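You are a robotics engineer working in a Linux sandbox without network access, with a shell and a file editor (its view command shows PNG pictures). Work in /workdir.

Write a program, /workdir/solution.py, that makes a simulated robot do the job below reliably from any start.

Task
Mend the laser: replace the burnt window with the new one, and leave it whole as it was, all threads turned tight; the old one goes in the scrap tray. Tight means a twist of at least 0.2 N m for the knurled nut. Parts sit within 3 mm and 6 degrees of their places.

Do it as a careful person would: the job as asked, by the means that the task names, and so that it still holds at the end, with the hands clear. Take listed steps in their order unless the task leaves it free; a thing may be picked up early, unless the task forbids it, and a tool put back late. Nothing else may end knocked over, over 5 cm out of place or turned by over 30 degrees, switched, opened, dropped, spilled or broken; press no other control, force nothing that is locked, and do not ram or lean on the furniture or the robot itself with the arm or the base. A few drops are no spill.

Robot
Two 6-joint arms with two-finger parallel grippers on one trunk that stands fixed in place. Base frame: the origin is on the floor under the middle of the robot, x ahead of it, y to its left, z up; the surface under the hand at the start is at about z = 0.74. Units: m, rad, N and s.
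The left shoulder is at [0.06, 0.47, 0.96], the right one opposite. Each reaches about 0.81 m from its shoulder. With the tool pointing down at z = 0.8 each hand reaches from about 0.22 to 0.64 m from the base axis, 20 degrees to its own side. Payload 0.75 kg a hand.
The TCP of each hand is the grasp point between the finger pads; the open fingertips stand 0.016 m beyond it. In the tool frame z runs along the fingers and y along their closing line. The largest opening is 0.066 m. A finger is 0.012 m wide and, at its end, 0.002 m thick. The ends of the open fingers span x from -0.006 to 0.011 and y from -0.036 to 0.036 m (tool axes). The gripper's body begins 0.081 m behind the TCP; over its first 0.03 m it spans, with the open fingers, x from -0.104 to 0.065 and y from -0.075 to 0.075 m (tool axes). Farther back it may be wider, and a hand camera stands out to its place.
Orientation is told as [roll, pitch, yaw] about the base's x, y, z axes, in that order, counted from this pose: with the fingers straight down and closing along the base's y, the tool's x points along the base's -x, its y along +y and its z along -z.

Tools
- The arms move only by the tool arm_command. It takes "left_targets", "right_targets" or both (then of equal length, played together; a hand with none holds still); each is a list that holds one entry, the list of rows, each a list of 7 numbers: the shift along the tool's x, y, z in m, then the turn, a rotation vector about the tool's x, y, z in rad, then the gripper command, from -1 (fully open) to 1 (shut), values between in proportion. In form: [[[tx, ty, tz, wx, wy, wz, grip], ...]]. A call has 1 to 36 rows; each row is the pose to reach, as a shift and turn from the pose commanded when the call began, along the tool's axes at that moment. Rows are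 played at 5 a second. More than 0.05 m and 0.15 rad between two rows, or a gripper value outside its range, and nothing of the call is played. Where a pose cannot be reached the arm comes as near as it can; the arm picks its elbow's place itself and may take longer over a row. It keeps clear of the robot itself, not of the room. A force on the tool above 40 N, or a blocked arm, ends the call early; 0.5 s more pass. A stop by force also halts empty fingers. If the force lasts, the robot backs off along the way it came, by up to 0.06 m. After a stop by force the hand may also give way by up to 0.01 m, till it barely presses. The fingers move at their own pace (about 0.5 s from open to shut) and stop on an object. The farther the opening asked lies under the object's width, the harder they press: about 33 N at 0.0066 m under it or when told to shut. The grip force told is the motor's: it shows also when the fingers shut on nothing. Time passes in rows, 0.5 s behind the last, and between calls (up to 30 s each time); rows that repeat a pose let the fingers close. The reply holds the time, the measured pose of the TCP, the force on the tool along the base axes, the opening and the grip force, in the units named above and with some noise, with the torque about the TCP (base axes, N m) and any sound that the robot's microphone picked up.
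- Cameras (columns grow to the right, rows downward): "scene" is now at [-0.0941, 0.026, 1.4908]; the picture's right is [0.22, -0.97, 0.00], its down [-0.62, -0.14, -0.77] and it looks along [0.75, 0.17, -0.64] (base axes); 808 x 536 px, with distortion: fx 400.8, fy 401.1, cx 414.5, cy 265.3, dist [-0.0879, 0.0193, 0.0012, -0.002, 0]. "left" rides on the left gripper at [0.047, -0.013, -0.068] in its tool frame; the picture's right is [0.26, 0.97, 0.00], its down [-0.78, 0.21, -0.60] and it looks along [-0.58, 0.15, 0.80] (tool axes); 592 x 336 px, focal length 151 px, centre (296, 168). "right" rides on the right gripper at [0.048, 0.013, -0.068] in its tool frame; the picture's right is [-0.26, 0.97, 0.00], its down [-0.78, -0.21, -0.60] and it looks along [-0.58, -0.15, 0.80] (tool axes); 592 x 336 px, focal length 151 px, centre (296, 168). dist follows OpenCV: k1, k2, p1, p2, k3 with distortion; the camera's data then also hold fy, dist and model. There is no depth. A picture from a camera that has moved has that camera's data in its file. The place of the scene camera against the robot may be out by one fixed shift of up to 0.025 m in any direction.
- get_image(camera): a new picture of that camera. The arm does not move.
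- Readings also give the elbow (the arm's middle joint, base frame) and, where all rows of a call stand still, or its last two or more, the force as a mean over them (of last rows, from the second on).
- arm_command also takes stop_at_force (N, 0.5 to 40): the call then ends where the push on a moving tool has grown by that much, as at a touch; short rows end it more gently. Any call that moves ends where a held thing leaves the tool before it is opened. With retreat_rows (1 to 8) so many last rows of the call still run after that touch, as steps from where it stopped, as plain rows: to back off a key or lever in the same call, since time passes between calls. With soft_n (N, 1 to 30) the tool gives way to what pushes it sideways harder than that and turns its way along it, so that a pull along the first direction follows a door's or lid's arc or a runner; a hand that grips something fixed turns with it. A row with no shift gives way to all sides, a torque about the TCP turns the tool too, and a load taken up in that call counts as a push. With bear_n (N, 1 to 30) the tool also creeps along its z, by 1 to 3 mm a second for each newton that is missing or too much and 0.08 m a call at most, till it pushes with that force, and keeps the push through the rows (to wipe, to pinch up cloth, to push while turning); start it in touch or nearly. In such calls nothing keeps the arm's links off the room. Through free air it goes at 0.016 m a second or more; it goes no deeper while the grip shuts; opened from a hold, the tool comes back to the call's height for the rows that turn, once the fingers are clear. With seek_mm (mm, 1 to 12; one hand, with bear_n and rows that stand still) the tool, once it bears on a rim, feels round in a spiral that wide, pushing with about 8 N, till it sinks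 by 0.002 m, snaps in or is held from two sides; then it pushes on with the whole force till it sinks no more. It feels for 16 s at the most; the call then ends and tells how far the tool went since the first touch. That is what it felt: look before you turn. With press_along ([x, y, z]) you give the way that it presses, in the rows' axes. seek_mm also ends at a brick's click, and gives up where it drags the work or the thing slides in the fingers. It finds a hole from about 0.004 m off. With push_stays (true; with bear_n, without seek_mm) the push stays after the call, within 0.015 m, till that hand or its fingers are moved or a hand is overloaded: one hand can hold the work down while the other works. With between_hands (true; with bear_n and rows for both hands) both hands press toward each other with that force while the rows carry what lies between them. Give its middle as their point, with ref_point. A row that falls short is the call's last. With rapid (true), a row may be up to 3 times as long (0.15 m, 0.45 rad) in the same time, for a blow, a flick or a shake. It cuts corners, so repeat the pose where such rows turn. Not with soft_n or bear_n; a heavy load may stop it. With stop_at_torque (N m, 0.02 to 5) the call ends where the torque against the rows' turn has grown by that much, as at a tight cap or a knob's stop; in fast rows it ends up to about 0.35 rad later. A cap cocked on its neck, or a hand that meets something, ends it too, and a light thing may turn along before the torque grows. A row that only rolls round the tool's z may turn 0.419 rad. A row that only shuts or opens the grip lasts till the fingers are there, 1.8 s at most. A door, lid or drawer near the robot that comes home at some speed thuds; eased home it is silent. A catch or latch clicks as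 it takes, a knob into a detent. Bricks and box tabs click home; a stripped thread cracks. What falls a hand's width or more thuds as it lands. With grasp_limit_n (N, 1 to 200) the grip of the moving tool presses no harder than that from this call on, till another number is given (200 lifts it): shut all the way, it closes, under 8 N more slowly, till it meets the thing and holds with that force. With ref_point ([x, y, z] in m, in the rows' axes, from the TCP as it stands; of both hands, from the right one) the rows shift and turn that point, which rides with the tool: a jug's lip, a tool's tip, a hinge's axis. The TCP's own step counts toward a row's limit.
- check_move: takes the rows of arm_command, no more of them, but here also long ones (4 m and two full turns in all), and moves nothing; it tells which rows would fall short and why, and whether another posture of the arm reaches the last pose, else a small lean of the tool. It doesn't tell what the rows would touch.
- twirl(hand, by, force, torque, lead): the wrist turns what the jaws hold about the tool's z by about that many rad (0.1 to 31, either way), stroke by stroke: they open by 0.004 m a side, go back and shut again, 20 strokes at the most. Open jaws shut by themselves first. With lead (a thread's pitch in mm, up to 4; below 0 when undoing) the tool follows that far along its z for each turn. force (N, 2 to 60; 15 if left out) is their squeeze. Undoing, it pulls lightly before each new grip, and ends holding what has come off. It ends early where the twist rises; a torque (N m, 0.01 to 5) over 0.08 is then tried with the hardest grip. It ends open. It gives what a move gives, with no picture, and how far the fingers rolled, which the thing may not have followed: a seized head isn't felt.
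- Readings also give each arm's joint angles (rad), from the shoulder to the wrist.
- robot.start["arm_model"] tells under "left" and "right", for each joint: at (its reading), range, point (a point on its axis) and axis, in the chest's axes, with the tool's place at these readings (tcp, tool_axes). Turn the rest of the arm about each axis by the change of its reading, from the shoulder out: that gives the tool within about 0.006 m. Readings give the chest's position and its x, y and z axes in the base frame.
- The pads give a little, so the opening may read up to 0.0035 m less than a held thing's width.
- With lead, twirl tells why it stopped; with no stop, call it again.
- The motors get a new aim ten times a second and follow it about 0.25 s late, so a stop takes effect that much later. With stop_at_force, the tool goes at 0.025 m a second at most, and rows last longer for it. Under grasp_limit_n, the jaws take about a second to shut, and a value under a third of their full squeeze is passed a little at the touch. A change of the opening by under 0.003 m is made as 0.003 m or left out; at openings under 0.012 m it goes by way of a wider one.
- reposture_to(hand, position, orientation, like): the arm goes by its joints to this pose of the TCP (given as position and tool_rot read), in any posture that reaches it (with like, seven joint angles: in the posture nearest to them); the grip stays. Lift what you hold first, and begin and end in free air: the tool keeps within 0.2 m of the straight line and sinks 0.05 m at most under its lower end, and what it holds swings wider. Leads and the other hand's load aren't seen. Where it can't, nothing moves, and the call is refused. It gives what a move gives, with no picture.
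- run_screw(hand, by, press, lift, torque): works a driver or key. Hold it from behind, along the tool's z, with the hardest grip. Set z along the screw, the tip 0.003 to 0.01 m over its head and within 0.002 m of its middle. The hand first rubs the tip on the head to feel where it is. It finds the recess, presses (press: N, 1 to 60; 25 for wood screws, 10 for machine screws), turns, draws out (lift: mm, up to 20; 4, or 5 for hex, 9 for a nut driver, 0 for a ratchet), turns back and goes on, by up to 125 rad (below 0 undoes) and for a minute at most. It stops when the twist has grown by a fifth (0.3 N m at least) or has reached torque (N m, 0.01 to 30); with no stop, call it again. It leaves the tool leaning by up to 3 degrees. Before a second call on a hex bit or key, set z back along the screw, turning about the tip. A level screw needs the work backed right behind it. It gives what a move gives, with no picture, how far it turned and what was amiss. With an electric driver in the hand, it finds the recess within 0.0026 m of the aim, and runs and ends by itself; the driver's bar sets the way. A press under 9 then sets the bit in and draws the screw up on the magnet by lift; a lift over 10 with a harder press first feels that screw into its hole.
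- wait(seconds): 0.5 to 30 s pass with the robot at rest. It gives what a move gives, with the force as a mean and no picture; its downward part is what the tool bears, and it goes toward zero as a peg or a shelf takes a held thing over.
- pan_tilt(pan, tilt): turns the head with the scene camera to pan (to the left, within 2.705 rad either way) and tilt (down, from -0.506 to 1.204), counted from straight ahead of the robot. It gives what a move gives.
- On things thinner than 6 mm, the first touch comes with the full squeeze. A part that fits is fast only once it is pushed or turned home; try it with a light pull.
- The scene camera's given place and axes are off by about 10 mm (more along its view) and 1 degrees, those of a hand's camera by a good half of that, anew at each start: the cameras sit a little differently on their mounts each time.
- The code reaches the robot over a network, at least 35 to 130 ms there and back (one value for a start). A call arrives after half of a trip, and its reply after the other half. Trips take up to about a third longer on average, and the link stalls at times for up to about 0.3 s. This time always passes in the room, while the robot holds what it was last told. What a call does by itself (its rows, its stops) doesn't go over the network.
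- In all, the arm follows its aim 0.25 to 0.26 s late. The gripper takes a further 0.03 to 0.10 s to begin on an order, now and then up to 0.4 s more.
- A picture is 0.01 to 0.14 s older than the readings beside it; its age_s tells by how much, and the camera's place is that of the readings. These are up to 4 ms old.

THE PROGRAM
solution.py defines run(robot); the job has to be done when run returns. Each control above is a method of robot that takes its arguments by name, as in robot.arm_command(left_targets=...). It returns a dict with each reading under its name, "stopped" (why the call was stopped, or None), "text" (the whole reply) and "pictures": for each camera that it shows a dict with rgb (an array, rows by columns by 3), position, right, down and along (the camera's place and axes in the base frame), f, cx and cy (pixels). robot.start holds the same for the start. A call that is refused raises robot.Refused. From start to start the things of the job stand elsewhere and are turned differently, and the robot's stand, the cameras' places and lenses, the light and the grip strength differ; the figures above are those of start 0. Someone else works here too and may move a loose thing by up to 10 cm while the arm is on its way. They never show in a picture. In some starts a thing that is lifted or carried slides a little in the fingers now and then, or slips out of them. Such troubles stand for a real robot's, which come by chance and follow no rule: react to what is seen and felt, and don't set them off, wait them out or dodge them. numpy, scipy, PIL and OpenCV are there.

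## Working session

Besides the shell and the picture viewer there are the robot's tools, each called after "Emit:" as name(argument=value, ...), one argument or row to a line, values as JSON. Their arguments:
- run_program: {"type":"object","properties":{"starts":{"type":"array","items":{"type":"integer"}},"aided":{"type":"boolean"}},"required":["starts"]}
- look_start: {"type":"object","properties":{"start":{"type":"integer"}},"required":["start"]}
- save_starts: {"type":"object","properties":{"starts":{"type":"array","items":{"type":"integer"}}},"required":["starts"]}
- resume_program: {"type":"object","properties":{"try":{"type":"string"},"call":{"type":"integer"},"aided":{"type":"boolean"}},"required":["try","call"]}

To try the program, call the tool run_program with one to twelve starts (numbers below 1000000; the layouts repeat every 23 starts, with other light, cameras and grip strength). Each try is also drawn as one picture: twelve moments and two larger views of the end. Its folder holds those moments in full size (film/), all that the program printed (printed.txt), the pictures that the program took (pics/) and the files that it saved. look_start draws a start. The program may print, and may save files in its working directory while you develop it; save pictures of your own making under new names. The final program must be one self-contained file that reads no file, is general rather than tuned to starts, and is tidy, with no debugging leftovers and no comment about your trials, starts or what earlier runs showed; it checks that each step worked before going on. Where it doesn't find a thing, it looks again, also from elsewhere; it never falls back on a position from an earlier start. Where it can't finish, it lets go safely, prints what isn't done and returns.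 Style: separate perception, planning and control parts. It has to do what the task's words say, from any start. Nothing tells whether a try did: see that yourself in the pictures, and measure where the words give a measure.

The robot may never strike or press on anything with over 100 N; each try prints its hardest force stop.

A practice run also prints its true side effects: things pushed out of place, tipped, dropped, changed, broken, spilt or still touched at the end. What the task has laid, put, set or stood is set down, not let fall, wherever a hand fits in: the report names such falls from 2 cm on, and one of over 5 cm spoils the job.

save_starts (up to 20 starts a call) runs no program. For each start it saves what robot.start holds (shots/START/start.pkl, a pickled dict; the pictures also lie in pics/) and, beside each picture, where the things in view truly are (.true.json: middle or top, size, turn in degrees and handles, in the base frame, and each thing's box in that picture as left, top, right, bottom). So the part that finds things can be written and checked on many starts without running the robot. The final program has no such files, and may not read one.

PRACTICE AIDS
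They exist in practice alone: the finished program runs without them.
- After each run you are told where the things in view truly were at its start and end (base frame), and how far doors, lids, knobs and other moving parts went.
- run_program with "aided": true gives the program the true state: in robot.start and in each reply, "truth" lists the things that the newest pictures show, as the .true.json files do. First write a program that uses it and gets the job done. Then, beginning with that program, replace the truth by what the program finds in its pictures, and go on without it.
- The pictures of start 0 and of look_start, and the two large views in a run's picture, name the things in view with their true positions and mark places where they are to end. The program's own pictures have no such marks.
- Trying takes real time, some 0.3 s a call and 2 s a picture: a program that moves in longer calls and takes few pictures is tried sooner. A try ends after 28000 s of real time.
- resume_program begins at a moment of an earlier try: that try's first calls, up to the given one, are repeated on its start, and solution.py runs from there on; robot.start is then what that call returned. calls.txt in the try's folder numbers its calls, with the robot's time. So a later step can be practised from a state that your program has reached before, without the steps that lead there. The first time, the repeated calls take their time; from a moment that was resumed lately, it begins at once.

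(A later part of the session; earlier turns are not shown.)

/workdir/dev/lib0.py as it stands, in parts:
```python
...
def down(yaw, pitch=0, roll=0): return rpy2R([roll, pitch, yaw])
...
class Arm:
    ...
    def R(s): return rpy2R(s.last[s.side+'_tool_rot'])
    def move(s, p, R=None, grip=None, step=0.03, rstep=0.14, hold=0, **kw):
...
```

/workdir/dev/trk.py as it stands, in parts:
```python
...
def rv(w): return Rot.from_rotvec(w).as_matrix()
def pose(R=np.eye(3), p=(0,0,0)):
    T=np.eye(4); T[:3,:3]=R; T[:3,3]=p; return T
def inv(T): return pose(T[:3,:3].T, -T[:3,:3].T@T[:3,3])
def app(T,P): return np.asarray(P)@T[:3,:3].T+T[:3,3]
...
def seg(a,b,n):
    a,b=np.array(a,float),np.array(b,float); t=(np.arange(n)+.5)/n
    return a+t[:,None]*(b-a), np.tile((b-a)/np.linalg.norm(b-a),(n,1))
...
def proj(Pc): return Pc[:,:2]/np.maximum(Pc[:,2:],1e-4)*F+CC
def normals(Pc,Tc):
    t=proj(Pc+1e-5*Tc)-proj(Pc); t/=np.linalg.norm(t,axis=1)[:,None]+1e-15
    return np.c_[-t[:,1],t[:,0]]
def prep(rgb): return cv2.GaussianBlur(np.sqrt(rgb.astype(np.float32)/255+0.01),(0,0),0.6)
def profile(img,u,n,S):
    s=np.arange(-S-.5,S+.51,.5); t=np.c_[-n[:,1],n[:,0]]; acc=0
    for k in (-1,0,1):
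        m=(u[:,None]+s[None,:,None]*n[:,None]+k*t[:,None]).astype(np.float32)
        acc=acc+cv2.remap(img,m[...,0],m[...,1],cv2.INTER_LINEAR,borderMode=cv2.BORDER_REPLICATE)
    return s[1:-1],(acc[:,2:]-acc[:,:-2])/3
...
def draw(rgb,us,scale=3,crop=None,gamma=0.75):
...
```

View /workdir/pics/b.png

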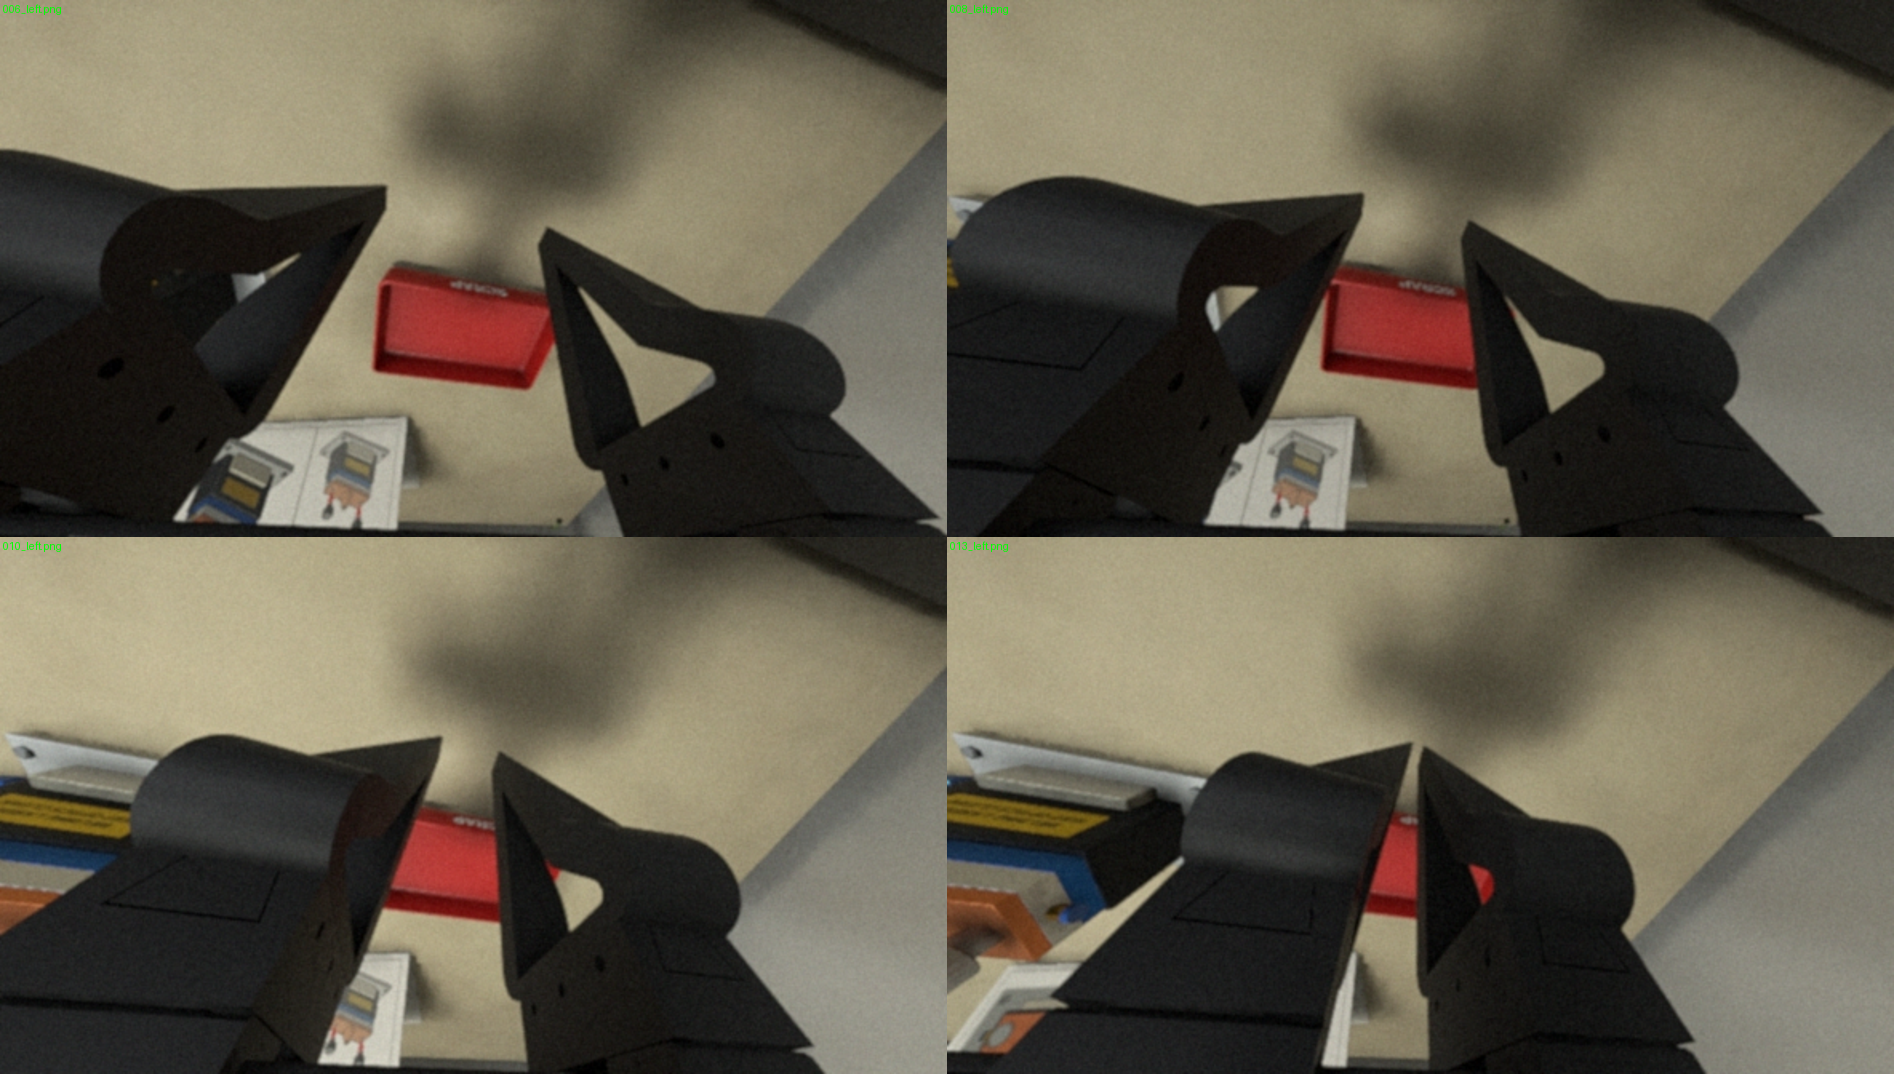

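```bash
cd /workdir; cat > dev/fing2.py <<'EOF'
import sys; sys.path.insert(0,'/workdir/dev')
from trk import *
import pickle
from scipy.optimize import least_squares
np.set_printoptions(precision=2,suppress=True,linewidth=200)
D,V=pickle.load(open('dev/fing.pkl','rb'))
M=D[3,'left'][0][2]
obs={'A':[(-.033,(241,115.6)),(.033,(342,142)),(-.0215,(260,121)),(.0215,(325.6,137.5))],'B':[(-.033,(241,130)),(.033,(336,154)),(-.0215,(259,134)),(.0215,(321,150))],
 'F':[(-.033,(164,262)),(.033,(359,275)),(-.0215,(194,266)),(.0215,(336,275))],'K':[(-.033,(112,119)),(.033,(437,194)),(-.0215,(158,129)),(.0215,(411,186))]}
def f(x):
    Mi=inv(pose(p=x[12:])@M)
    return np.r_[np.concatenate([(proj(app(Mi,[[x[3*i],y+np.sign(y)*x[3*i+1],x[3*i+2]]]))[0]-u)*(1 if i<2 else .2) for i,k in enumerate(obs) for y,u in obs[k]]),(x[2]-.016)*1e4,(x[0]+x[3])*1e4]
r=least_squares(f,np.zeros(15)); print(r.x.reshape(-1,3)*1000,r.fun)
g=r.x[:12].copy()
def lines(g,w,sides=(-1,1)):
    A,B,Fp,K=g.reshape(4,3); P=[];T=[];I=[]
    for s in sides:
        m=lambda p:np.array([p[0],s*(p[1]+w/2),p[2]])
        for a,b,n,t0,t1 in ((A,B,5,.2,.8),(B,Fp,24,.04,.9),(K,A,16,.25,.95)):
            p,t=seg(m(a+(b-a)*t0),m(a+(b-a)*t1),n); P.append(p); T.append(t*s)
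    return np.vstack(P),np.vstack(T)
def measure(img,Mi,g,w,sg):
    P,T=lines(g,w); Pc=app(Mi,P); n=normals(Pc,T@Mi[:3,:3].T); u=proj(Pc)
    s,gr=profile(img,u,n,np.ceil(2.5*sg+1)); gr=gr.mean(2)*POL
    k=np.clip(np.argmax(gr*np.exp(-.5*(s/(2*sg))**2),1),1,len(s)-2); i=np.arange(len(k))
    for _ in range(2): k=np.clip(k+(gr[i,k+1]>gr[i,k])-(gr[i,k-1]>gr[i,k])*1,1,len(s)-2)
    a,b,c=gr[i,k-1],gr[i,k],gr[i,k+1]
    off=s[k]+np.clip(.25*(a-c)/np.minimum(a-2*b+c,-1e-9),-.5,.5)
    return u+n*off[:,None],n,np.clip(b/.08,0,1)*(b>.03)
POL=1
keys=list(D); imgs={k:[prep(d[1]) for d in D[k][:2]] for k in keys}
X={k:np.zeros(6) for k in keys}
def Mof(k,x): 
    M=D[k][0][2]; return inv(pose(rv(x[:3])@M[:3,:3],M[:3,3]+x[3:]))
X[3,'left'][3:]=r.x[12:]
w0=measure(imgs[3,'left'][0],Mof((3,'left'),X[3,'left']),g,.066,2)[2].mean(); print(w0)
if w0<.5: POL=-1
def resid(k,x,g,ms):
    return np.concatenate([((proj(app(Mof(k,x),lines(g,D[k][j][0])[0]))-t)*n).sum(1)*w for j,(t,n,w) in enumerate(ms)]+[x[:3]/.006*1.,x[3:]/.004*1.])
for sg in (8,5,3,2):
    for k in keys:
        ms=[measure(imgs[k][j],Mof(k,X[k]),g,D[k][j][0],sg) for j in range(2)]
        X[k]=least_squares(lambda x:resid(k,x,g,ms),X[k],loss='soft_l1',x_scale=.001).x
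g0=g.copy()
for sg in (2,1.5,1):
    MS={k:[measure(imgs[k][j],Mof(k,X[k]),g,D[k][j][0],sg) for j in range(2)] for k in keys}
    def ff(z): return np.concatenate([resid(k,z[12+6*i:18+6*i],z[:12],MS[k]) for i,k in enumerate(keys)]+[(z[:12]-g0)*30,[(z[8]-g0[8])*1e4,(z[11]-g0[11])*1e4]])
    r=least_squares(ff,np.r_[g,np.concatenate([X[k] for k in keys])],loss='soft_l1',x_scale=.001,max_nfev=15)
    g=r.x[:12]; X={k:r.x[12+6*i:18+6*i] for i,k in enumerate(keys)}
    print(g.reshape(4,3)*1000,np.median(abs(r.fun)))
for k in keys: print(k,np.degrees(X[k][:3]),X[k][3:]*1000,inv(Mof(k,X[k]))[:3,3]*1000,np.std(resid(k,X[k],g,MS[k])).round(2))
pickle.dump((g,{k:inv(Mof(k,X[k])) for k in keys}),open('dev/mount.pkl','wb'))
ims=[draw(D[k][j][1],[(proj(app(Mof(k,X[k]),lines(g,D[k][j][0])[0])),(0,255,0))],2,(100,90,500,300)) for k in keys[:2]+keys[-2:] for j in (0,1)]
cv2.imwrite('pics/a.png',np.vstack([np.hstack(ims[i:i+2]) for i in range(0,8,2)]))
EOF
time python3 dev/fing2.py
```

```text
[[  4.38   0.29  16.  ]
 [ -4.38  -0.24  14.76]
 [-35.58  10.03 -49.54]
 [ 15.07  20.56 -35.56]
 [ -6.25   2.51  -8.19]] [ 0.04  0.54 -0.05 -0.45  0.04 -0.08  0.39  0.03 -0.34  0.43  0.28 -0.85 -0.14  0.76 -0.17 -0.52 -0.01 -0.48 -0.18  0.89  0.13 -0.65  0.05  0.45 -0.15  0.16  0.   -0.51  0.03  0.22  0.04 -0.04 -0.
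 -0.  ]
0.966404
[[  9.18   0.46  17.11]
 [ -0.46   0.13  16.17]
 [-23.99   6.5  -49.54]
 [ 19.65  23.89 -35.56]] 0.09504608500859657
[[  9.14   0.5   18.74]
 [ -0.46   0.12  17.54]
 [-24.6    6.69 -49.54]
 [ 19.61  25.73 -35.56]] 0.08668615959009283
[[  9.16   0.5   18.84]
 [ -0.43   0.1   17.61]
 [-24.69   6.73 -49.54]
 [ 19.63  25.81 -35.56]] 0.08907202087018155
(0, 'left') [-0.15 -0.   -0.05] [ 4.65 -2.08 -1.  ] [ 52.95 -15.14 -68.83] 0.29
(0, 'right') [0.38 0.13 0.77] [-3.11 -1.84  4.2 ] [ 43.47   9.78 -63.83] 0.28
(1, 'left') [ 0.35 -0.12 -0.29] [-3.58 -3.04  8.44] [ 43.68 -14.71 -59.52] 0.32
(1, 'right') [ 0.43  0.12 -0.04] [-0.84  4.56  8.92] [ 47.9   17.37 -58.7 ] 0.34
(2, 'left') [-0.34 -0.01  0.06] [ 4.06  0.41 -5.09] [ 51.21 -11.21 -73.01] 0.28
(2, 'right') [-0.07  0.36  0.24] [-1.22  0.5  -4.97] [ 47.55  13.08 -72.54] 0.29
(3, 'left') [-0.11 -0.18 -0.24] [-1.18  2.19 -5.59] [ 46.4   -9.19 -73.48] 0.21
(3, 'right') [-0.2   0.08  0.18] [ 1.64 -0.4   1.99] [ 50.87  11.62 -65.54] 0.14
(7, 'left') [-0.06 -0.36  0.6 ] [-6.96 -1.57 21.99] [ 40.94 -14.7  -45.87] 0.61
(7, 'right') [0.31 0.06 0.07] [2.14 1.87 1.54] [ 48.38  14.17 -66.65] 0.15
(12, 'left') [ 0.24 -0.11 -0.77] [ 10.11  -0.97 -16.05] [ 54.89 -13.67 -79.05] 0.53
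(12, 'right') [0.16 0.03 0.67] [-1.79  1.76 -4.03] [ 44.18  13.76 -72.37] 0.23
real	0m7.494s
user	0m9.724s
sys	0m0.110s
```

View /workdir/pics/a.png

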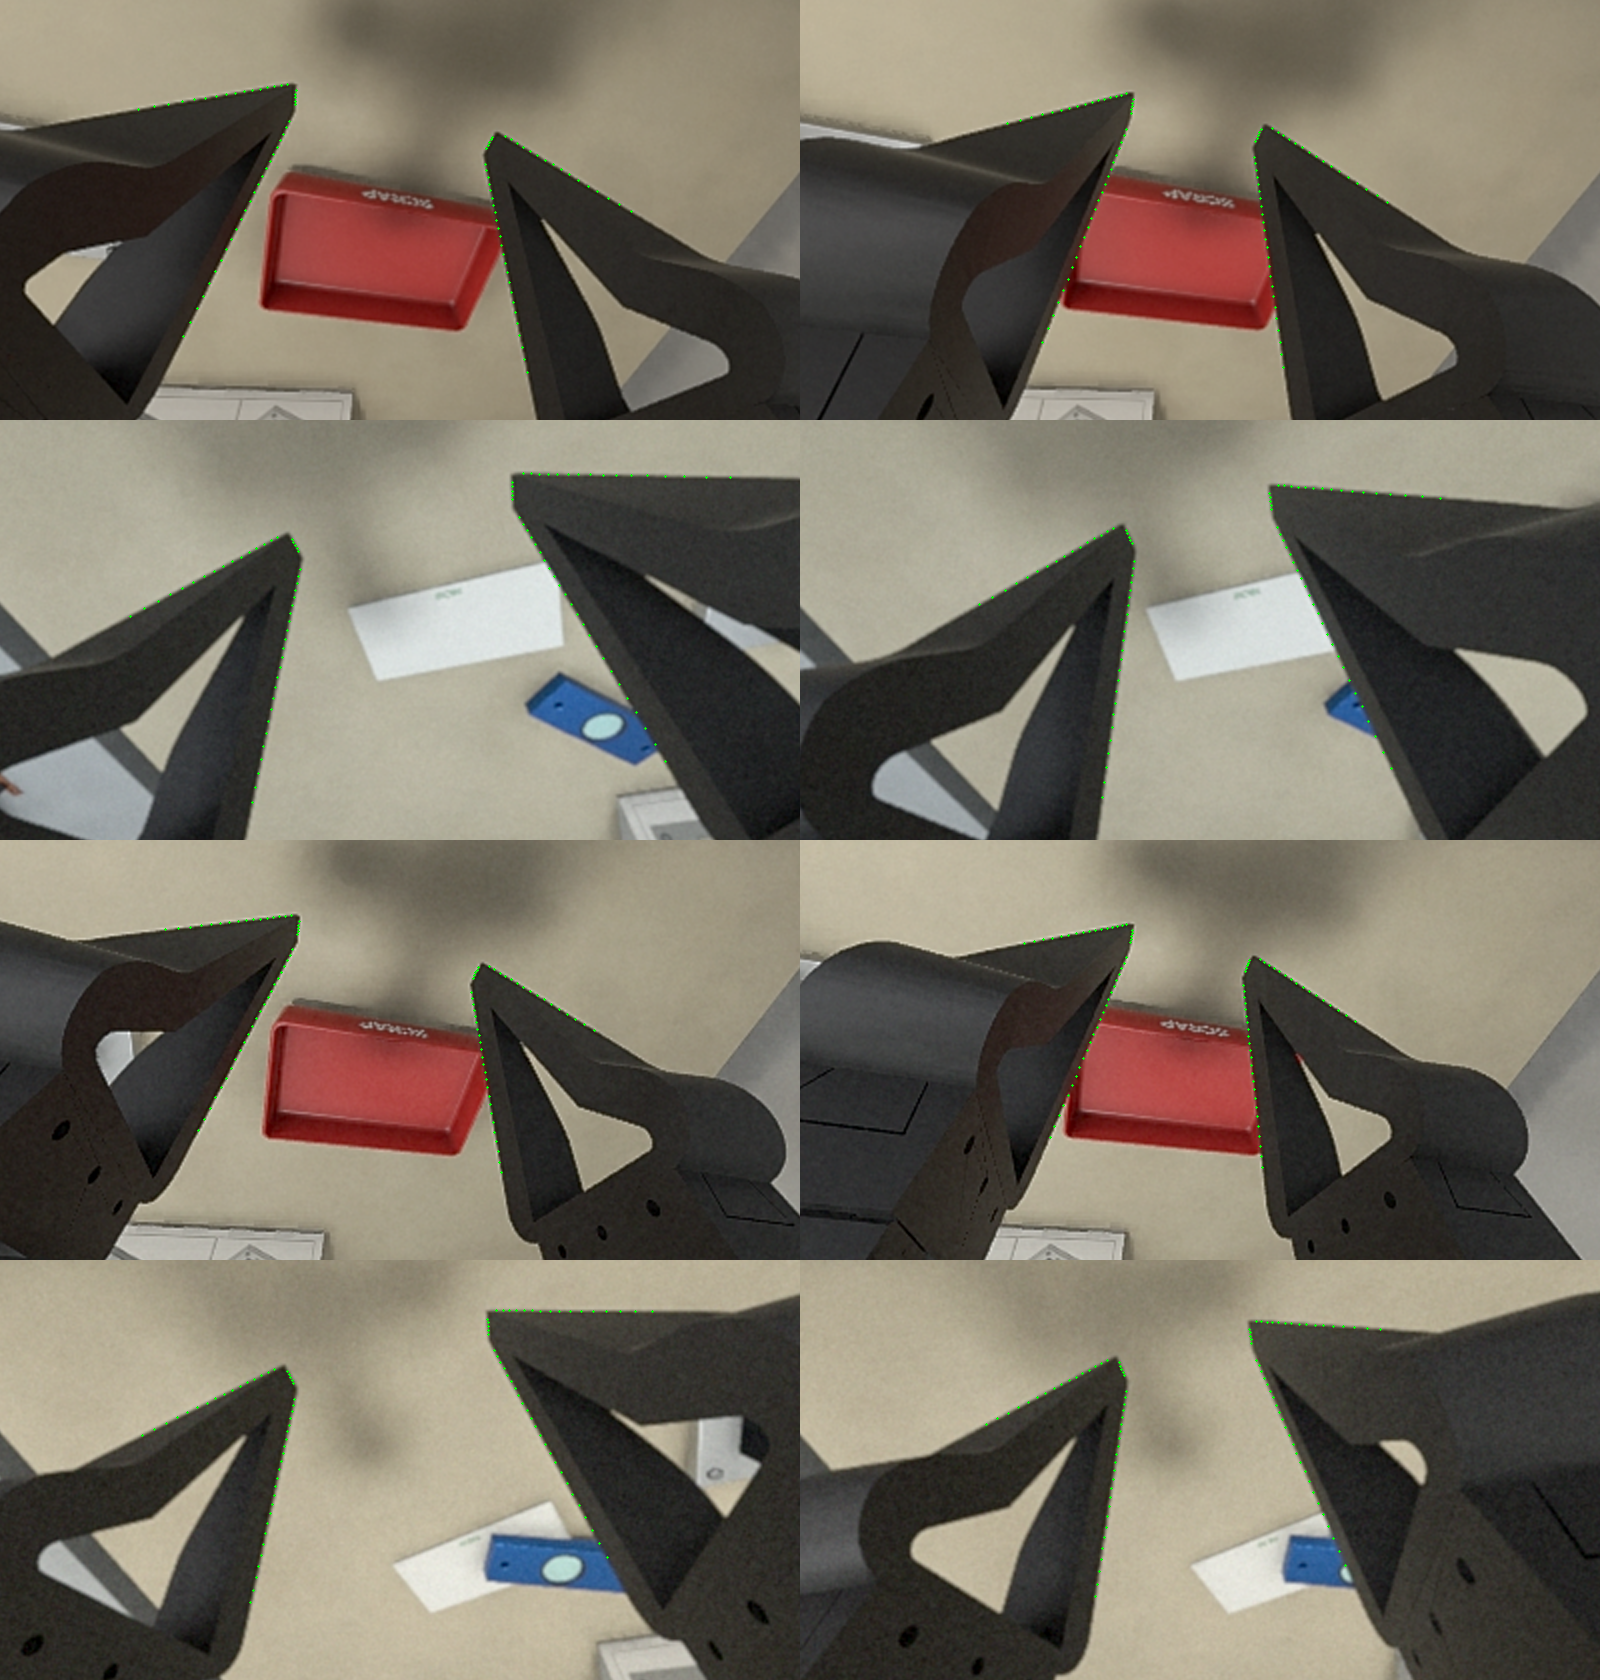

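```bash
cd /workdir; cat > dev/he.py <<'EOF'
import sys; sys.path.insert(0,'/workdir/dev')
from trk import *
import pickle
from scipy.optimize import least_squares
np.set_printoptions(precision=1,suppress=True,linewidth=200)
R0=np.diag([-1.,1,-1])
def tool(rd,side): return pose(Rot.from_euler('xyz',rd[side+'_tool_rot']).as_matrix()@R0,rd[side+'_position'])
g,MM=pickle.load(open('dev/mount.pkl','rb')); C=pickle.load(open('dev/cams6.pkl','rb'))
data={}
for s in (0,1,2,3,7,12):
    for k,l in enumerate(pickle.load(open(f'runs/006_start{s}/log.pkl','rb'))):
        if l['tag']=='laser' and not (s==7 and k==7): data.setdefault((s,l['side']),[]).append((tool(l['read'],l['side']),C[s,k]@inv(MM[s,l['side']])))
def errs(x,k):
    X=pose(rv([0,x[2],0]),[x[0],0,x[1]])
    return np.array([np.r_[np.degrees(Rot.from_matrix((T@X)[:3,:3]@Rd[:3,:3].T).as_rotvec()),((T@X)-Rd)[:3,3]*1000] for Rd,T in data[k]])
f=lambda x:np.concatenate([((errs(x,k)[:3]-errs(x,k)[:3].mean(0))*[3,3,3,1,1,1]).ravel() for k in data]+[[x[1]*1e4]])
r=least_squares(f,np.zeros(3),loss='soft_l1'); print(r.x*1000)
for k in data:
    print(k); print(errs(r.x,k))
EOF
python3 dev/he.py
```

```text
[ 0.9  0.  -0.1]
(0, 'left')
[[ 0.7 -0.  -0.8  1.7  1.2  1.2]
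 [ 0.7 -0.2 -0.5  0.9  1.1  1.8]
 [ 0.8 -0.1 -0.6  0.4  1.1  1.4]
 [ 0.9 -0.2 -0.7  0.7  1.1  0.7]]
(0, 'right')
[[ 1.2 -1.9 -1.3 -2.5  5.8  2.3]
 [ 1.  -1.8 -1.2 -1.4  5.4  2.3]
 [ 1.1 -2.  -1.5 -2.3  5.2  2.3]
 [ 1.1 -1.8 -1.5 -1.8  4.   2.9]]
(1, 'left')
[[-0.  -0.5 -1.8 -1.8 -2.   3.7]
 [-0.1 -0.3 -1.8 -1.9 -1.2  2.9]
 [-0.  -0.2 -1.9 -1.5 -0.9  3.1]
 [-0.2 -0.7 -1.7 -1.5 -0.7  2.3]]
(1, 'right')
[[ 0.8  1.4 -0.5 -1.  -1.3  0.8]
 [ 0.8  1.3 -0.3 -0.7 -1.5  1.3]
 [ 0.9  1.3 -0.4 -0.7 -2.   1. ]
 [ 0.9  1.2 -0.7  0.4 -2.2  2. ]]
(2, 'left')
[[-2.9  2.2 -2.9 -1.6 -1.4  5. ]
 [-3.3  1.9 -3.2 -1.8  0.4  5.2]
 [-3.3  1.7 -3.  -2.5  0.5  4.6]
 [-3.5  0.6 -2.5  0.6  1.5  7.9]]
(2, 'right')
[[-0.7  0.4  0.3  0.3 -2.   1. ]
 [-0.8  0.5  0.2  0.2 -2.2  1.6]
 [-0.7  0.5  0.3  0.1 -2.1  1.3]
 [-0.8  0.5  0.5  0.2 -2.1  0.6]]
(3, 'left')
[[-0.6 -3.7 -0.8 -3.  -8.2  2. ]
 [-0.5 -3.6 -0.7 -2.9 -7.5  2.3]
 [-0.4 -3.5 -0.9 -3.1 -7.4  2.2]
 [-0.4 -3.7 -0.3 -3.9 -6.4  1.7]]
(3, 'right')
[[ 2.2 -0.7 -2.3 -3.7  4.1  2.4]
 [ 1.8 -0.6 -2.4 -3.1  3.5  2.9]
 [ 1.7 -0.6 -2.5 -3.1  3.7  2.8]
 [ 1.8 -0.1 -2.6 -2.   2.6  4.2]]
(7, 'left')
[[-1.7  4.1  5.   0.   5.7  5.4]
 [-1.7  4.   4.8 -0.3  5.7  5.4]
 [-1.6  3.9  5.  -0.3  5.7  5.2]]
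(7, 'right')
[[-4.  -2.7 -0.8  3.5 -1.3  2. ]
 [-4.4 -2.3 -1.2  2.9 -0.9  2.2]
 [-4.3 -2.5 -1.1  2.6 -1.1  2.2]
 [-4.2 -1.8 -0.3  0.8 -1.4 -2.5]]
(12, 'left')
[[ 2.  -1.1 -1.1  0.9  0.6  0.4]
 [ 2.1 -0.6 -0.8  0.5  0.6  0.3]
 [ 2.1 -0.7 -0.9 -0.2  0.3  0.1]
 [ 2.3 -0.7 -1.4 -0.5  0.4 -1.5]]
(12, 'right')
[[ 1.   0.4 -3.  -0.6  1.1  3.9]
 [ 1.2  0.4 -2.9 -0.7  0.5  3.8]
 [ 1.2  0.4 -3.3 -1.   0.6  3.8]
 [ 1.2  0.8 -3.1 -0.2 -0.2  4.4]]
```

```bash
cd /workdir
cat > dev/exp3.py <<'EOF'
def run(robot):
    L, Rr = Arm(robot,'left'), Arm(robot,'right')
    Rr.move([0.30,-0.36,1.05], down(0))
    h=np.pi/2; rec=[]
    def go(p,R=None,**k):
        r=L.move(p,R,**k)
        if r: rec.append((L.cp,L.cR,{a:b for a,b in r.items() if a not in('pictures','truth')}))
    rng=np.random.default_rng(0)
    go([0.33,0.0,0.95],down(-h))
    c=np.array([0.33,-0.03,0.87]); go(c)
    for k in range(4): go(c,hold=4)
    rad=np.array([.27,-.5,0])/np.hypot(.27,.5); tan=np.array([-rad[1],rad[0],0]); z=np.array([0,0,1.])
    for d,st,n in ((z,.004,7),(rad,.002,6),(tan,.002,6)):
        for k in list(range(1,n+1))+list(range(n-1,-n//2,-1))+list(range(-n//2+2,1)): go(c+d*st*k)
    for k in range(40):
        go(c+rng.uniform(-1,1,3)*[.015,.015,.02]-rad*(0.1 if k>=20 else 0),down(-h)@rv(rng.uniform(-.05,.05,3)),hold=k%2*2)
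    pickle.dump(rec,open('rec.pkl','wb'))
    print(robot.check_move(left_targets=[[[0,0,0,0,0,0,-1]]])['text'])
    print(robot.check_move(left_targets=[[[-.3,0,0,0,0,0,-1]]])['text'])
    r=robot.reposture_to(hand='left',position=[0.33,0.0,0.9],orientation=[0,0,-1.5]); print(r['text'][:330])
EOF
cat dev/lib0.py dev/exp3.py > solution.py
```

```text
(no output)
```

Emit:
run_program(
  starts=[0,7],
)

```text
start 0: the program ran to its end; ended at 103 s after 102 calls; force stops 0; side effects: none; picture: runs/007_start0/film.png
truly, at the start (base frame, m): new window middle [0.55, -0.143, 0.746], turned 44.0 degrees; air jet block middle [0.443, 0.01, 0.84], turned -90.0 degrees; copper nozzle middle [0.443, 0.01, 0.865], turned -90.0 degrees; knurled nut middle [0.443, 0.058, 0.868], turned -90.0 degrees; knurled nut middle [0.443, -0.038, 0.868], turned -90.0 degrees; burnt window middle [0.443, 0.01, 0.826], turned -90.0 degrees; scrap tray top [0.448, 0.28, 0.744], turned -90.0 degrees; clean pad middle [0.428, -0.24, 0.742], turned -90.0 degrees; scrap tray middle [0.448, 0.28, 0.755], turned -90.0 degrees
truly, at the end (base frame, m): new window middle [0.55, -0.143, 0.746], turned 44.0 degrees; air jet block middle [0.443, 0.01, 0.84], turned -90.0 degrees; copper nozzle middle [0.443, 0.01, 0.865], turned -90.0 degrees; knurled nut middle [0.443, 0.058, 0.868], turned -90.0 degrees; knurled nut middle [0.443, -0.038, 0.868], turned -90.0 degrees; burnt window middle [0.443, 0.01, 0.826], turned -90.0 degrees; scrap tray top [0.448, 0.28, 0.744], turned -90.0 degrees; clean pad middle [0.428, -0.24, 0.742], turned -90.0 degrees; scrap tray middle [0.448, 0.28, 0.755], turned -90.0 degrees; leaflet middle [0.751, 0.091, 0.873], turned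 -86.0 degrees
every row is in reach
left hand would fall short: row 1 (row 1: joint 2 at its end (1 is at the shoulder); short by 0.15 m and 0.0 rad; no clear posture reaches the last pose from here)
time_s: 102.7
left_position: [0.327, 0.0024, 0.893]
left_tool_rot: [-0.009, 0.014, -1.51]
left_wrist_force: [-9.5, 17.8, -2.0]
left_wrist_torque: [-0.24, -0.06, -0.01]
left_width: 0.0661
left_gripper_force: 0.0
left_joint angles: [1.051, 0.738, 0.0, 0.998, 0.002, 1.422, -0.459]
left_elbow: [0.1821, 0.257, 1.1423]
right_position:

start 7: the program ran to its end; ended at 100 s after 102 calls; force stops 0; side effects: none; picture: runs/007_start7/film.png
truly, at the start (base frame, m): new window middle [0.509, -0.223, 0.75], turned -152.0 degrees; air jet block middle [0.443, 0.01, 0.84], turned -90.0 degrees; copper nozzle middle [0.443, 0.01, 0.865], turned -90.0 degrees; knurled nut middle [0.443, 0.058, 0.868], turned -90.0 degrees; knurled nut middle [0.443, -0.038, 0.868], turned -90.0 degrees; burnt window middle [0.443, 0.01, 0.826], turned -90.0 degrees; scrap tray top [0.448, 0.28, 0.744], turned -90.0 degrees; scrap tray middle [0.448, 0.28, 0.755], turned -90.0 degrees; clean pad middle [0.523, -0.177, 0.742], turned -89.0 degrees
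truly, at the end (base frame, m): new window middle [0.509, -0.223, 0.75], turned -152.0 degrees; air jet block middle [0.443, 0.01, 0.84], turned -90.0 degrees; copper nozzle middle [0.443, 0.01, 0.865], turned -90.0 degrees; knurled nut middle [0.443, 0.058, 0.868], turned -90.0 degrees; knurled nut middle [0.443, -0.038, 0.868], turned -90.0 degrees; burnt window middle [0.443, 0.01, 0.826], turned -90.0 degrees; scrap tray top [0.448, 0.28, 0.744], turned -90.0 degrees; clean pad middle [0.523, -0.177, 0.742], turned -89.0 degrees; scrap tray middle [0.448, 0.28, 0.755], turned -90.0 degrees
every row is in reach
left hand would fall short: row 1 (row 1: joint 2 at its end (1 is at the shoulder); short by 0.15 m and 0.0 rad; no clear posture reaches the last pose from here)
time_s: 100.1
left_position: [0.3264, 0.0026, 0.8917]
left_tool_rot: [-0.009, 0.017, -1.505]
left_wrist_force: [-11.4, 19.0, -2.7]
left_wrist_torque: [-0.28, -0.05, -0.04]
left_width: 0.066
left_gripper_force: 0.2
left_joint angles: [1.052, 0.74, 0.0, 0.998, 0.0, 1.424, -0.454]
left_elbow: [0.182, 0.2561, 1.141]
right_position:
```

```bash
cd /workdir; cat > dev/kin.py <<'EOF'
import sys; sys.path.insert(0,'/workdir/dev')
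from trk import *
import pickle
R0=np.diag([-1.,1,-1])
def tool(rd,side): return pose(Rot.from_euler('xyz',rd[side+'_tool_rot']).as_matrix()@R0,rd[side+'_position'])
J6=[0,1,3,4,5,6]
class Kin:
    def __init__(s,start,side):
        m=start['arm_model'][side]; c=np.array(start['chest position'])
        s.q0=np.array(m['at'])[J6]; s.P=np.array(m['point'])[J6]+c; A=np.array(m['axis'])[J6]; s.A=A/np.linalg.norm(A,axis=1)[:,None]
        U,_,V=np.linalg.svd(np.array(m['tool_axes']).T); s.T0=pose(U@V,np.array(m['tcp'])+c)
    def fk(s,q):
        T=np.eye(4); A=[];P=[]
        for a,p,d in zip(s.A,s.P,q-s.q0):
            A.append(T[:3,:3]@a); P.append(app(T,p)); R=rv(a*d); T=T@pose(R,p-R@p)
        T=T@s.T0; A=np.array(A)
        return T,np.vstack([np.cross(A,T[:3,3]-np.array(P)).T,A.T])
    def ik(s,T,q):
        q=np.array(q,float)
        for _ in range(30):
            U,J=s.fk(q); e=np.r_[T[:3,3]-U[:3,3],Rot.from_matrix(T[:3,:3]@U[:3,:3].T).as_rotvec()]
            if abs(e).max()<1e-7: break
            d=np.linalg.solve(J.T@J+1e-7*np.eye(6),J.T@e); q+=d/max(1,abs(d).max()/.3)
        return q
EOF
cat > dev/fr.py <<'EOF'
from kin import *
np.set_printoptions(precision=1,suppress=True,linewidth=200)
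for s in (0,7):
    st=pickle.load(open(f'shots/{s}/start.pkl','rb')); K=Kin(st,'left'); rec=pickle.load(open(f'runs/007_start{s}/rec.pkl','rb'))
    Q=[];C=[];Tq=[]
    for cp,cR,r in rec:
        qr=np.array(r['left_joint angles'])[J6]; q=K.ik(tool(r,'left'),qr); qc=K.ik(pose(cR,cp),qr)
        Q.append(q);C.append(qc);Tq.append(K.fk(q)[1].T@np.r_[r['left_wrist_force'],r['left_wrist_torque']])
    Q,C,Tq=map(np.array,(Q,C,Tq)); E=(C-Q)*1000
    print('q-reading',(Q-np.array([np.array(r[2]['left_joint angles'])[J6] for r in rec])).std(0)*1000)
    if s==0:
        for i in list(range(1,62))[::1]: print(i,(rec[i][0]-rec[1][0])*1000,(np.array(rec[i][2]['left_position'])-rec[1][0])*1000,'dq',(Q[i]-Q[i-1])*1000,'e',E[i])
    dq=np.diff(Q,axis=0)*1000
    for j in range(6):
        a=np.polyfit(E[:,j],Tq[:,j],1); e=E[1:,j]
        print(j,'tau fit %.1f %.2f res(mrad) %.2f'%(a[0]*1000,a[1],np.std(Tq[:,j]-np.polyval(a,E[:,j]))/abs(a[0])),'up %.1f+-%.1f'%(e[dq[:,j]>5].mean(),e[dq[:,j]>5].std()),'dn %.1f+-%.1f'%(e[dq[:,j]<-5].mean(),e[dq[:,j]<-5].std()))
EOF
python3 dev/fr.py
```

```text
q-reading [0.6 1.2 1.9 0.9 1.6 0.9]
1 [0. 0. 0.] [0.1 1.7 3.1] dq [  23.8  175.2  -58.7    0.2 -108.5   15.1] e [  0.7   5.2   0.4   2.4 -10.1  -3.3]
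2 [0. 0. 0.] [0.7 0.6 2.8] dq [ 0.1  3.3 -5.3 -0.3 -1.6  0.1] e [ 0.6  1.9  5.7  2.7 -8.5 -3.4]
3 [0. 0. 0.] [0.4 0.  2.8] dq [ 0.6  0.2 -0.4  0.9 -1.6  0.5] e [ 0.   1.7  6.1  1.8 -6.9 -4. ]
4 [0. 0. 0.] [ 0.3 -0.1  2.6] dq [ 0.2  0.4 -0.  -0.  -0.3  0.2] e [-0.2  1.4  6.1  1.8 -6.5 -4.2]
5 [0. 0. 0.] [ 0.3 -0.2  2.4] dq [ 0.1  0.6 -0.5 -0.  -0.1  0.1] e [-0.3  0.7  6.6  1.8 -6.4 -4.3]
6 [0. 0. 4.] [0.2 0.1 3.5] dq [ 0.4  0.6 -4.9 -1.4  6.9  0.5] e [-0.7 -2.3  2.8  3.2 -2.1 -4.8]
7 [0. 0. 8.] [-0.3  1.   4.5] dq [-0.2  1.8 -6.8  0.7 12.1 -0.3] e [-0.5 -6.4  0.4  2.5 -2.9 -4.5]
8 [ 0.  0. 12.] [-0.3  0.9  7.6] dq [ 0.1 -1.1 -8.2  0.   9.3  0.1] e [-0.6 -7.2 -1.   2.5 -0.7 -4.6]
9 [ 0.  0. 16.] [-0.4  1.  11.4] dq [ -0.2   0.6 -13.9   0.8  16.   -0.3] e [-0.4 -9.6  2.8  1.7 -4.8 -4.3]
10 [ 0.  0. 20.] [-0.9  1.2 13.2] dq [ 1.1 -2.8 -0.6 -1.3  3.9  1.2] e [-1.4 -8.3 -7.1  3.   3.3 -5.4]
11 [ 0.  0. 24.] [-0.3  0.2 20.2] dq [ -0.4  -0.2 -23.    1.   19.2  -1.6] e [-1.  -9.2  4.8  2.  -3.6 -3.9]
12 [ 0.  0. 28.] [-0.4 -0.1 24.4] dq [  0.4   0.4 -14.7   0.   14.3   0.4] e [ -1.4 -10.5   7.9   2.   -5.4  -4.3]
13 [ 0.  0. 24.] [ 0.  -1.  23.9] dq [ 0.4  3.  -4.1 -0.8 -1.6  1.4] e [ -1.8 -12.6  23.6   2.8 -16.3  -5.7]
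14 [ 0.  0. 20.] [ 0.2 -1.  20.6] dq [-0.3  1.4  8.4 -0.  -9.8 -0.3] e [ -1.5 -12.8  26.3   2.8 -18.8  -5.4]
15 [ 0.  0. 16.] [-0.2 -0.8 15.6] dq [  0.5  -0.8  18.2   0.  -17.4   0.5] e [ -2.  -10.5  18.7   2.8 -13.5  -5.9]
16 [ 0.  0. 12.] [-0.3 -0.4 11.2] dq [ -0.2  -0.7  16.1  -0.  -15.3  -0.1] e [-1.8 -8.1 12.7  2.8 -9.9 -5.8]
17 [0. 0. 8.] [ 0.2 -1.3 10.4] dq [  0.2  -2.1   6.7  -0.7 -11.7   0.3] e [-2.  -4.  15.6  3.5 -9.8 -6.1]
18 [0. 0. 4.] [ 0.4 -1.4  7. ] dq [ -0.6   0.7  10.1   0.9 -12.5  -0.6] e [-1.5 -2.4 14.7  2.6 -8.6 -5.5]
19 [0. 0. 0.] [ 0.2 -1.5  3. ] dq [  0.4   2.2   9.2  -0.  -11.4   0.4] e [-1.8 -2.2 14.2  2.6 -8.4 -5.9]
20 [ 0.  0. -4.] [ 0.5 -1.7  1.5] dq [-0.5 -0.9  6.7  0.5 -9.  -0.5] e [ -1.4   1.4  15.8   2.1 -10.4  -5.4]
21 [ 0.  0. -8.] [ 0.9 -2.5 -0.7] dq [ 0.3  3.4  0.8 -0.8 -7.   0.5] e [ -1.7   0.9  22.8   2.9 -14.2  -5.8]
22 [  0.   0. -12.] [ 0.6 -2.4 -4.1] dq [-0.2  2.   7.6  1.8 -8.6 -0.4] e [ -1.5   2.   22.8   1.1 -16.2  -5.4]
23 [ 0.  0. -8.] [ 0.2 -1.7 -4.2] dq [ 0.1  0.6 -0.8 -0.1  4.7 -0.9] e [ -1.5  -1.7  16.    1.2 -10.3  -4.5]
24 [ 0.  0. -4.] [-0.5  0.  -4.2] dq [-0.3 -2.8  5.4 -0.2  4.1  0.7] e [-1.3 -1.8  2.8  1.4 -3.6 -5.2]
25 [0. 0. 0.] [-0.6  0.4 -2.5] dq [  0.2   3.7 -12.8  -1.1  15.3   0.3] e [-1.5 -8.2  7.3  2.5 -8.  -5.5]
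26 [ 1.  -1.8  0. ] [ 0.7 -2.4  4. ] dq [  0.1   2.8 -27.1   0.7  14.5  -0.1] e [ -1.5   0.7  12.    1.8 -11.8  -5.5]
27 [ 1.9 -3.5  0. ] [ 2.  -4.3  3.3] dq [ -0.8  12.4 -21.4   0.9   7.2  -0.8] e [-0.8  0.5 10.   0.8 -7.9 -4.6]
28 [ 2.9 -5.3  0. ] [ 3.1 -6.3  3.1] dq [  0.3  17.2 -32.4  -0.9  16.9   0.3] e [ -1.1  -4.   18.1   1.8 -13.1  -5. ]
29 [ 3.8 -7.   0. ] [ 4.1 -8.3  3.5] dq [ -0.2  12.7 -25.9   0.9  11.4  -0.3] e [ -0.9  -3.5  18.4   0.8 -12.2  -4.7]
30 [ 4.8 -8.8  0. ] [ 4.8 -9.5  3. ] dq [ -0.1  10.1 -17.8   0.    7.7  -0.1] e [-0.8  0.3  9.4  0.8 -7.  -4.6]
31 [  5.7 -10.6   0. ] [  5.6 -11.    2.7] dq [  0.3  15.5 -28.9  -0.9  15.2   0.3] e [-1.1 -0.5  9.9  1.8 -8.5 -5. ]
32 [ 4.8 -8.8  0. ] [  5.1 -10.1  -0.8] dq [-0.4  2.7  6.5  1.2 -2.9 -0.4] e [ -0.7 -17.8  31.8   0.6 -19.3  -4.6]
33 [ 3.8 -7.   0. ] [ 3.7 -7.8 -7.5] dq [  0.3  -0.9  24.2  -0.3 -12.1   0.4] e [ -1.1 -30.8  34.4   0.9 -20.1  -5. ]
34 [ 2.9 -5.3  0. ] [  2.5  -4.9 -14.7] dq [ -0.3  -1.2  26.6  -0.8 -13.3  -0.1] e [ -0.8 -42.9  33.3   1.7 -19.   -4.9]
35 [ 1.9 -3.5  0. ] [  0.9  -1.8 -20.5] dq [  0.2  -3.3  26.2  -0.8 -10.8   0.4] e [ -1.  -52.2  31.4   2.4 -19.9  -5.3]
36 [ 1.  -1.8  0. ] [  0.   -0.1 -20.2] dq [ -0.4 -14.7  27.5   0.9 -14.6  -0.4] e [ -0.6 -49.6  27.2   1.5 -16.4  -4.9]
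37 [0. 0. 0.] [ -1.3   2.2 -20.4] dq [  0.1 -15.9  31.4   0.  -15.5   0.1] e [ -0.7 -45.5  18.3   1.5 -11.6  -5. ]
38 [-1.   1.8  0. ] [ -2.2   4.1 -19.7] dq [ -0.2 -12.8  22.3  -0.   -9.5  -0.2] e [ -0.5 -44.1  17.6   1.5 -12.4  -4.8]
39 [-1.9  3.5  0. ] [ -3.6   6.5 -20.4] dq [  0.2 -14.9  31.    0.  -16.1   0.2] e [ -0.7 -40.2   7.5   1.5  -6.2  -5. ]
40 [-1.   1.8  0. ] [ -3.4   6.1 -19.2] dq [ 0.   1.4 -6.7  0.   5.3  0. ] e [ -0.7 -30.6  -6.7   1.5  -1.6  -5. ]
41 [0. 0. 0.] [ -1.5   2.7 -11.8] dq [ -0.3  -1.9 -21.6   0.4   7.9  -0.5] e [ -0.4 -17.3  -6.7   1.1   0.8  -4.5]
42 [1.8 1.  0. ] [ -1.1   2.5 -10.9] dq [-0.5 -1.2 -0.8  0.1 -0.2 -0.5] e [ -3.5 -16.1  -5.9   1.    1.   -7.5]
43 [3.5 1.9 0. ] [ 1.4  2.9 -8.9] dq [-3.9  0.2 -7.2 -0.9  4.2 -3.8] e [ -3.1 -16.3   1.2   1.9  -3.1  -7.2]
44 [5.3 2.9 0. ] [ 3.9  4.4 -8.7] dq [-5.7  0.3 -1.3  1.7  1.9 -5.9] e [ -0.9 -16.5   2.2   0.3  -4.9  -4.8]
45 [7.  3.8 0. ] [ 5.5  4.5 -6.8] dq [-2.1  0.5 -7.4 -1.3  5.   0. ] e [ -2.3 -16.9   9.3   1.5  -9.9  -8.3]
46 [8.8 4.8 0. ] [ 7.3  5.6 -6.7] dq [-3.7 -0.6  0.7 -0.1 -0.2 -3.7] e [ -2.1 -16.1   8.2   1.6  -9.5  -8.2]
47 [10.6  5.7  0. ] [ 9.5  6.7 -6.6] dq [-4.3  0.6 -1.6 -0.1  0.9 -4.3] e [ -1.3 -16.5   9.4   1.7 -10.2  -7.4]
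48 [8.8 4.8 0. ] [ 9.6  6.6 -6.5] dq [-0.4 -1.3  2.2  1.  -2.6 -1.5] e [  2.6 -15.5   7.6   0.7  -7.8  -2.4]
49 [7.  3.8 0. ] [ 8.8  6.2 -6.1] dq [ 1.6 -0.5 -0.3  0.   0.8  0.6] e [  4.5 -15.1   8.3   0.7  -8.8   0.6]
50 [5.3 2.9 0. ] [ 7.2  5.1 -6.1] dq [ 3.4  1.  -2.   0.   0.9  1.4] e [  4.6 -16.3  10.5   0.7  -9.9   2.7]
51 [3.5 1.9 0. ] [ 5.   3.9 -6.3] dq [ 4.4  0.   0.7  0.1 -0.7  4.4] e [  3.8 -16.4  10.1   0.6  -9.3   1.8]
52 [1.8 1.  0. ] [ 2.8  2.8 -6.3] dq [ 4.3 -0.6  1.1  0.1 -0.5  4.3] e [  3.  -15.9   9.1   0.6  -8.9   1.1]
53 [0. 0. 0.] [ 0.7  1.7 -6. ] dq [ 4.2 -0.4 -0.2  0.1  0.6  4.1] e [  2.3 -15.4   9.3   0.5  -9.5   0.4]
54 [-1.8 -1.   0. ] [-1.   0.4 -6.1] dq [ 3.7  2.  -3.6  0.1  1.5  3.7] e [  2.1 -17.4  12.8   0.4 -11.    0.3]
55 [-3.5 -1.9  0. ] [-3.  -0.4 -6.1] dq [ 3.8 -1.4  2.7  0.1 -1.3  3.7] e [  1.9 -16.   10.    0.4  -9.6   0. ]
56 [-1.8 -1.   0. ] [-3.  -0.5 -6.1] dq [ 0.1  0.5 -1.   0.   0.5  0.1] e [ -1.7 -16.6  11.1   0.4 -10.2  -3.6]
57 [0. 0. 0.] [-2.   0.  -6.1] dq [-2.   0.2 -0.3 -0.   0.2 -1. ] e [ -3.2 -16.8  11.5   0.4 -10.4  -6.1]
58 [  4.1  -6.9 -18.4] [  3.6  -5.1 -14.1] dq [ 14.4  35.4 -40.3 -54.3  -5.7 -18.5] e [  1.7  14.1 -12.8  -3.   -1.7  -3.3]
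59 [3.2 6.9 1.7] [  0.3   8.8 -10. ] dq [-32.3   0.1 -12.9  73.8  83.4  41.7] e [ -4.4 -22.    1.9   4.5  -7.2  -0.1]
60 [ 10.7 -14.    9.2] [ 10.2 -12.7  13.3] dq [  22.5   93.9 -261.8  -56.6  107.8  -18.2] e [  3.1  17.2 -19.8  -8.3   4.1  -8.3]
61 [ -6.   -2.3 -18.9] [ -7.5   2.  -38.5] dq [  18.1  -98.   365.1   -7.7 -242.6    6.9] e [ -0.1 -40.3  10.5   3.4 -12.1  -0. ]
0 tau fit -42.4 -0.00 res(mrad) 7.34 up 1.8+-2.0 dn -2.7+-1.7
1 tau fit 47.4 1.04 res(mrad) 41.24 up 5.0+-9.0 dn -38.6+-6.3
2 tau fit -225.1 2.24 res(mrad) 15.00 up 15.0+-9.0 dn 0.7+-9.0
3 tau fit -2.0 0.00 res(mrad) 54.66 up 3.6+-2.5 dn -2.5+-3.1
4 tau fit 211.9 1.85 res(mrad) 14.13 up -3.5+-5.1 dn -9.9+-5.6
5 tau fit -4.2 -0.02 res(mrad) 7.25 up 2.9+-4.6 dn -5.6+-2.6
q-reading [0.6 1.2 2.3 0.9 1.7 0.9]
0 tau fit -48.8 -0.12 res(mrad) 5.37 up 2.6+-2.4 dn -4.5+-2.0
1 tau fit 64.0 1.15 res(mrad) 39.07 up 5.5+-8.1 dn -37.2+-8.8
2 tau fit -247.1 1.30 res(mrad) 16.38 up 11.8+-9.8 dn -4.3+-12.7
3 tau fit -4.5 0.01 res(mrad) 26.53 up 6.5+-1.7 dn 0.6+-2.8
4 tau fit 221.7 1.06 res(mrad) 15.98 up 1.0+-7.2 dn -6.5+-4.7
5 tau fit -4.3 -0.01 res(mrad) 6.63 up 2.0+-3.7 dn -7.1+-3.8
```

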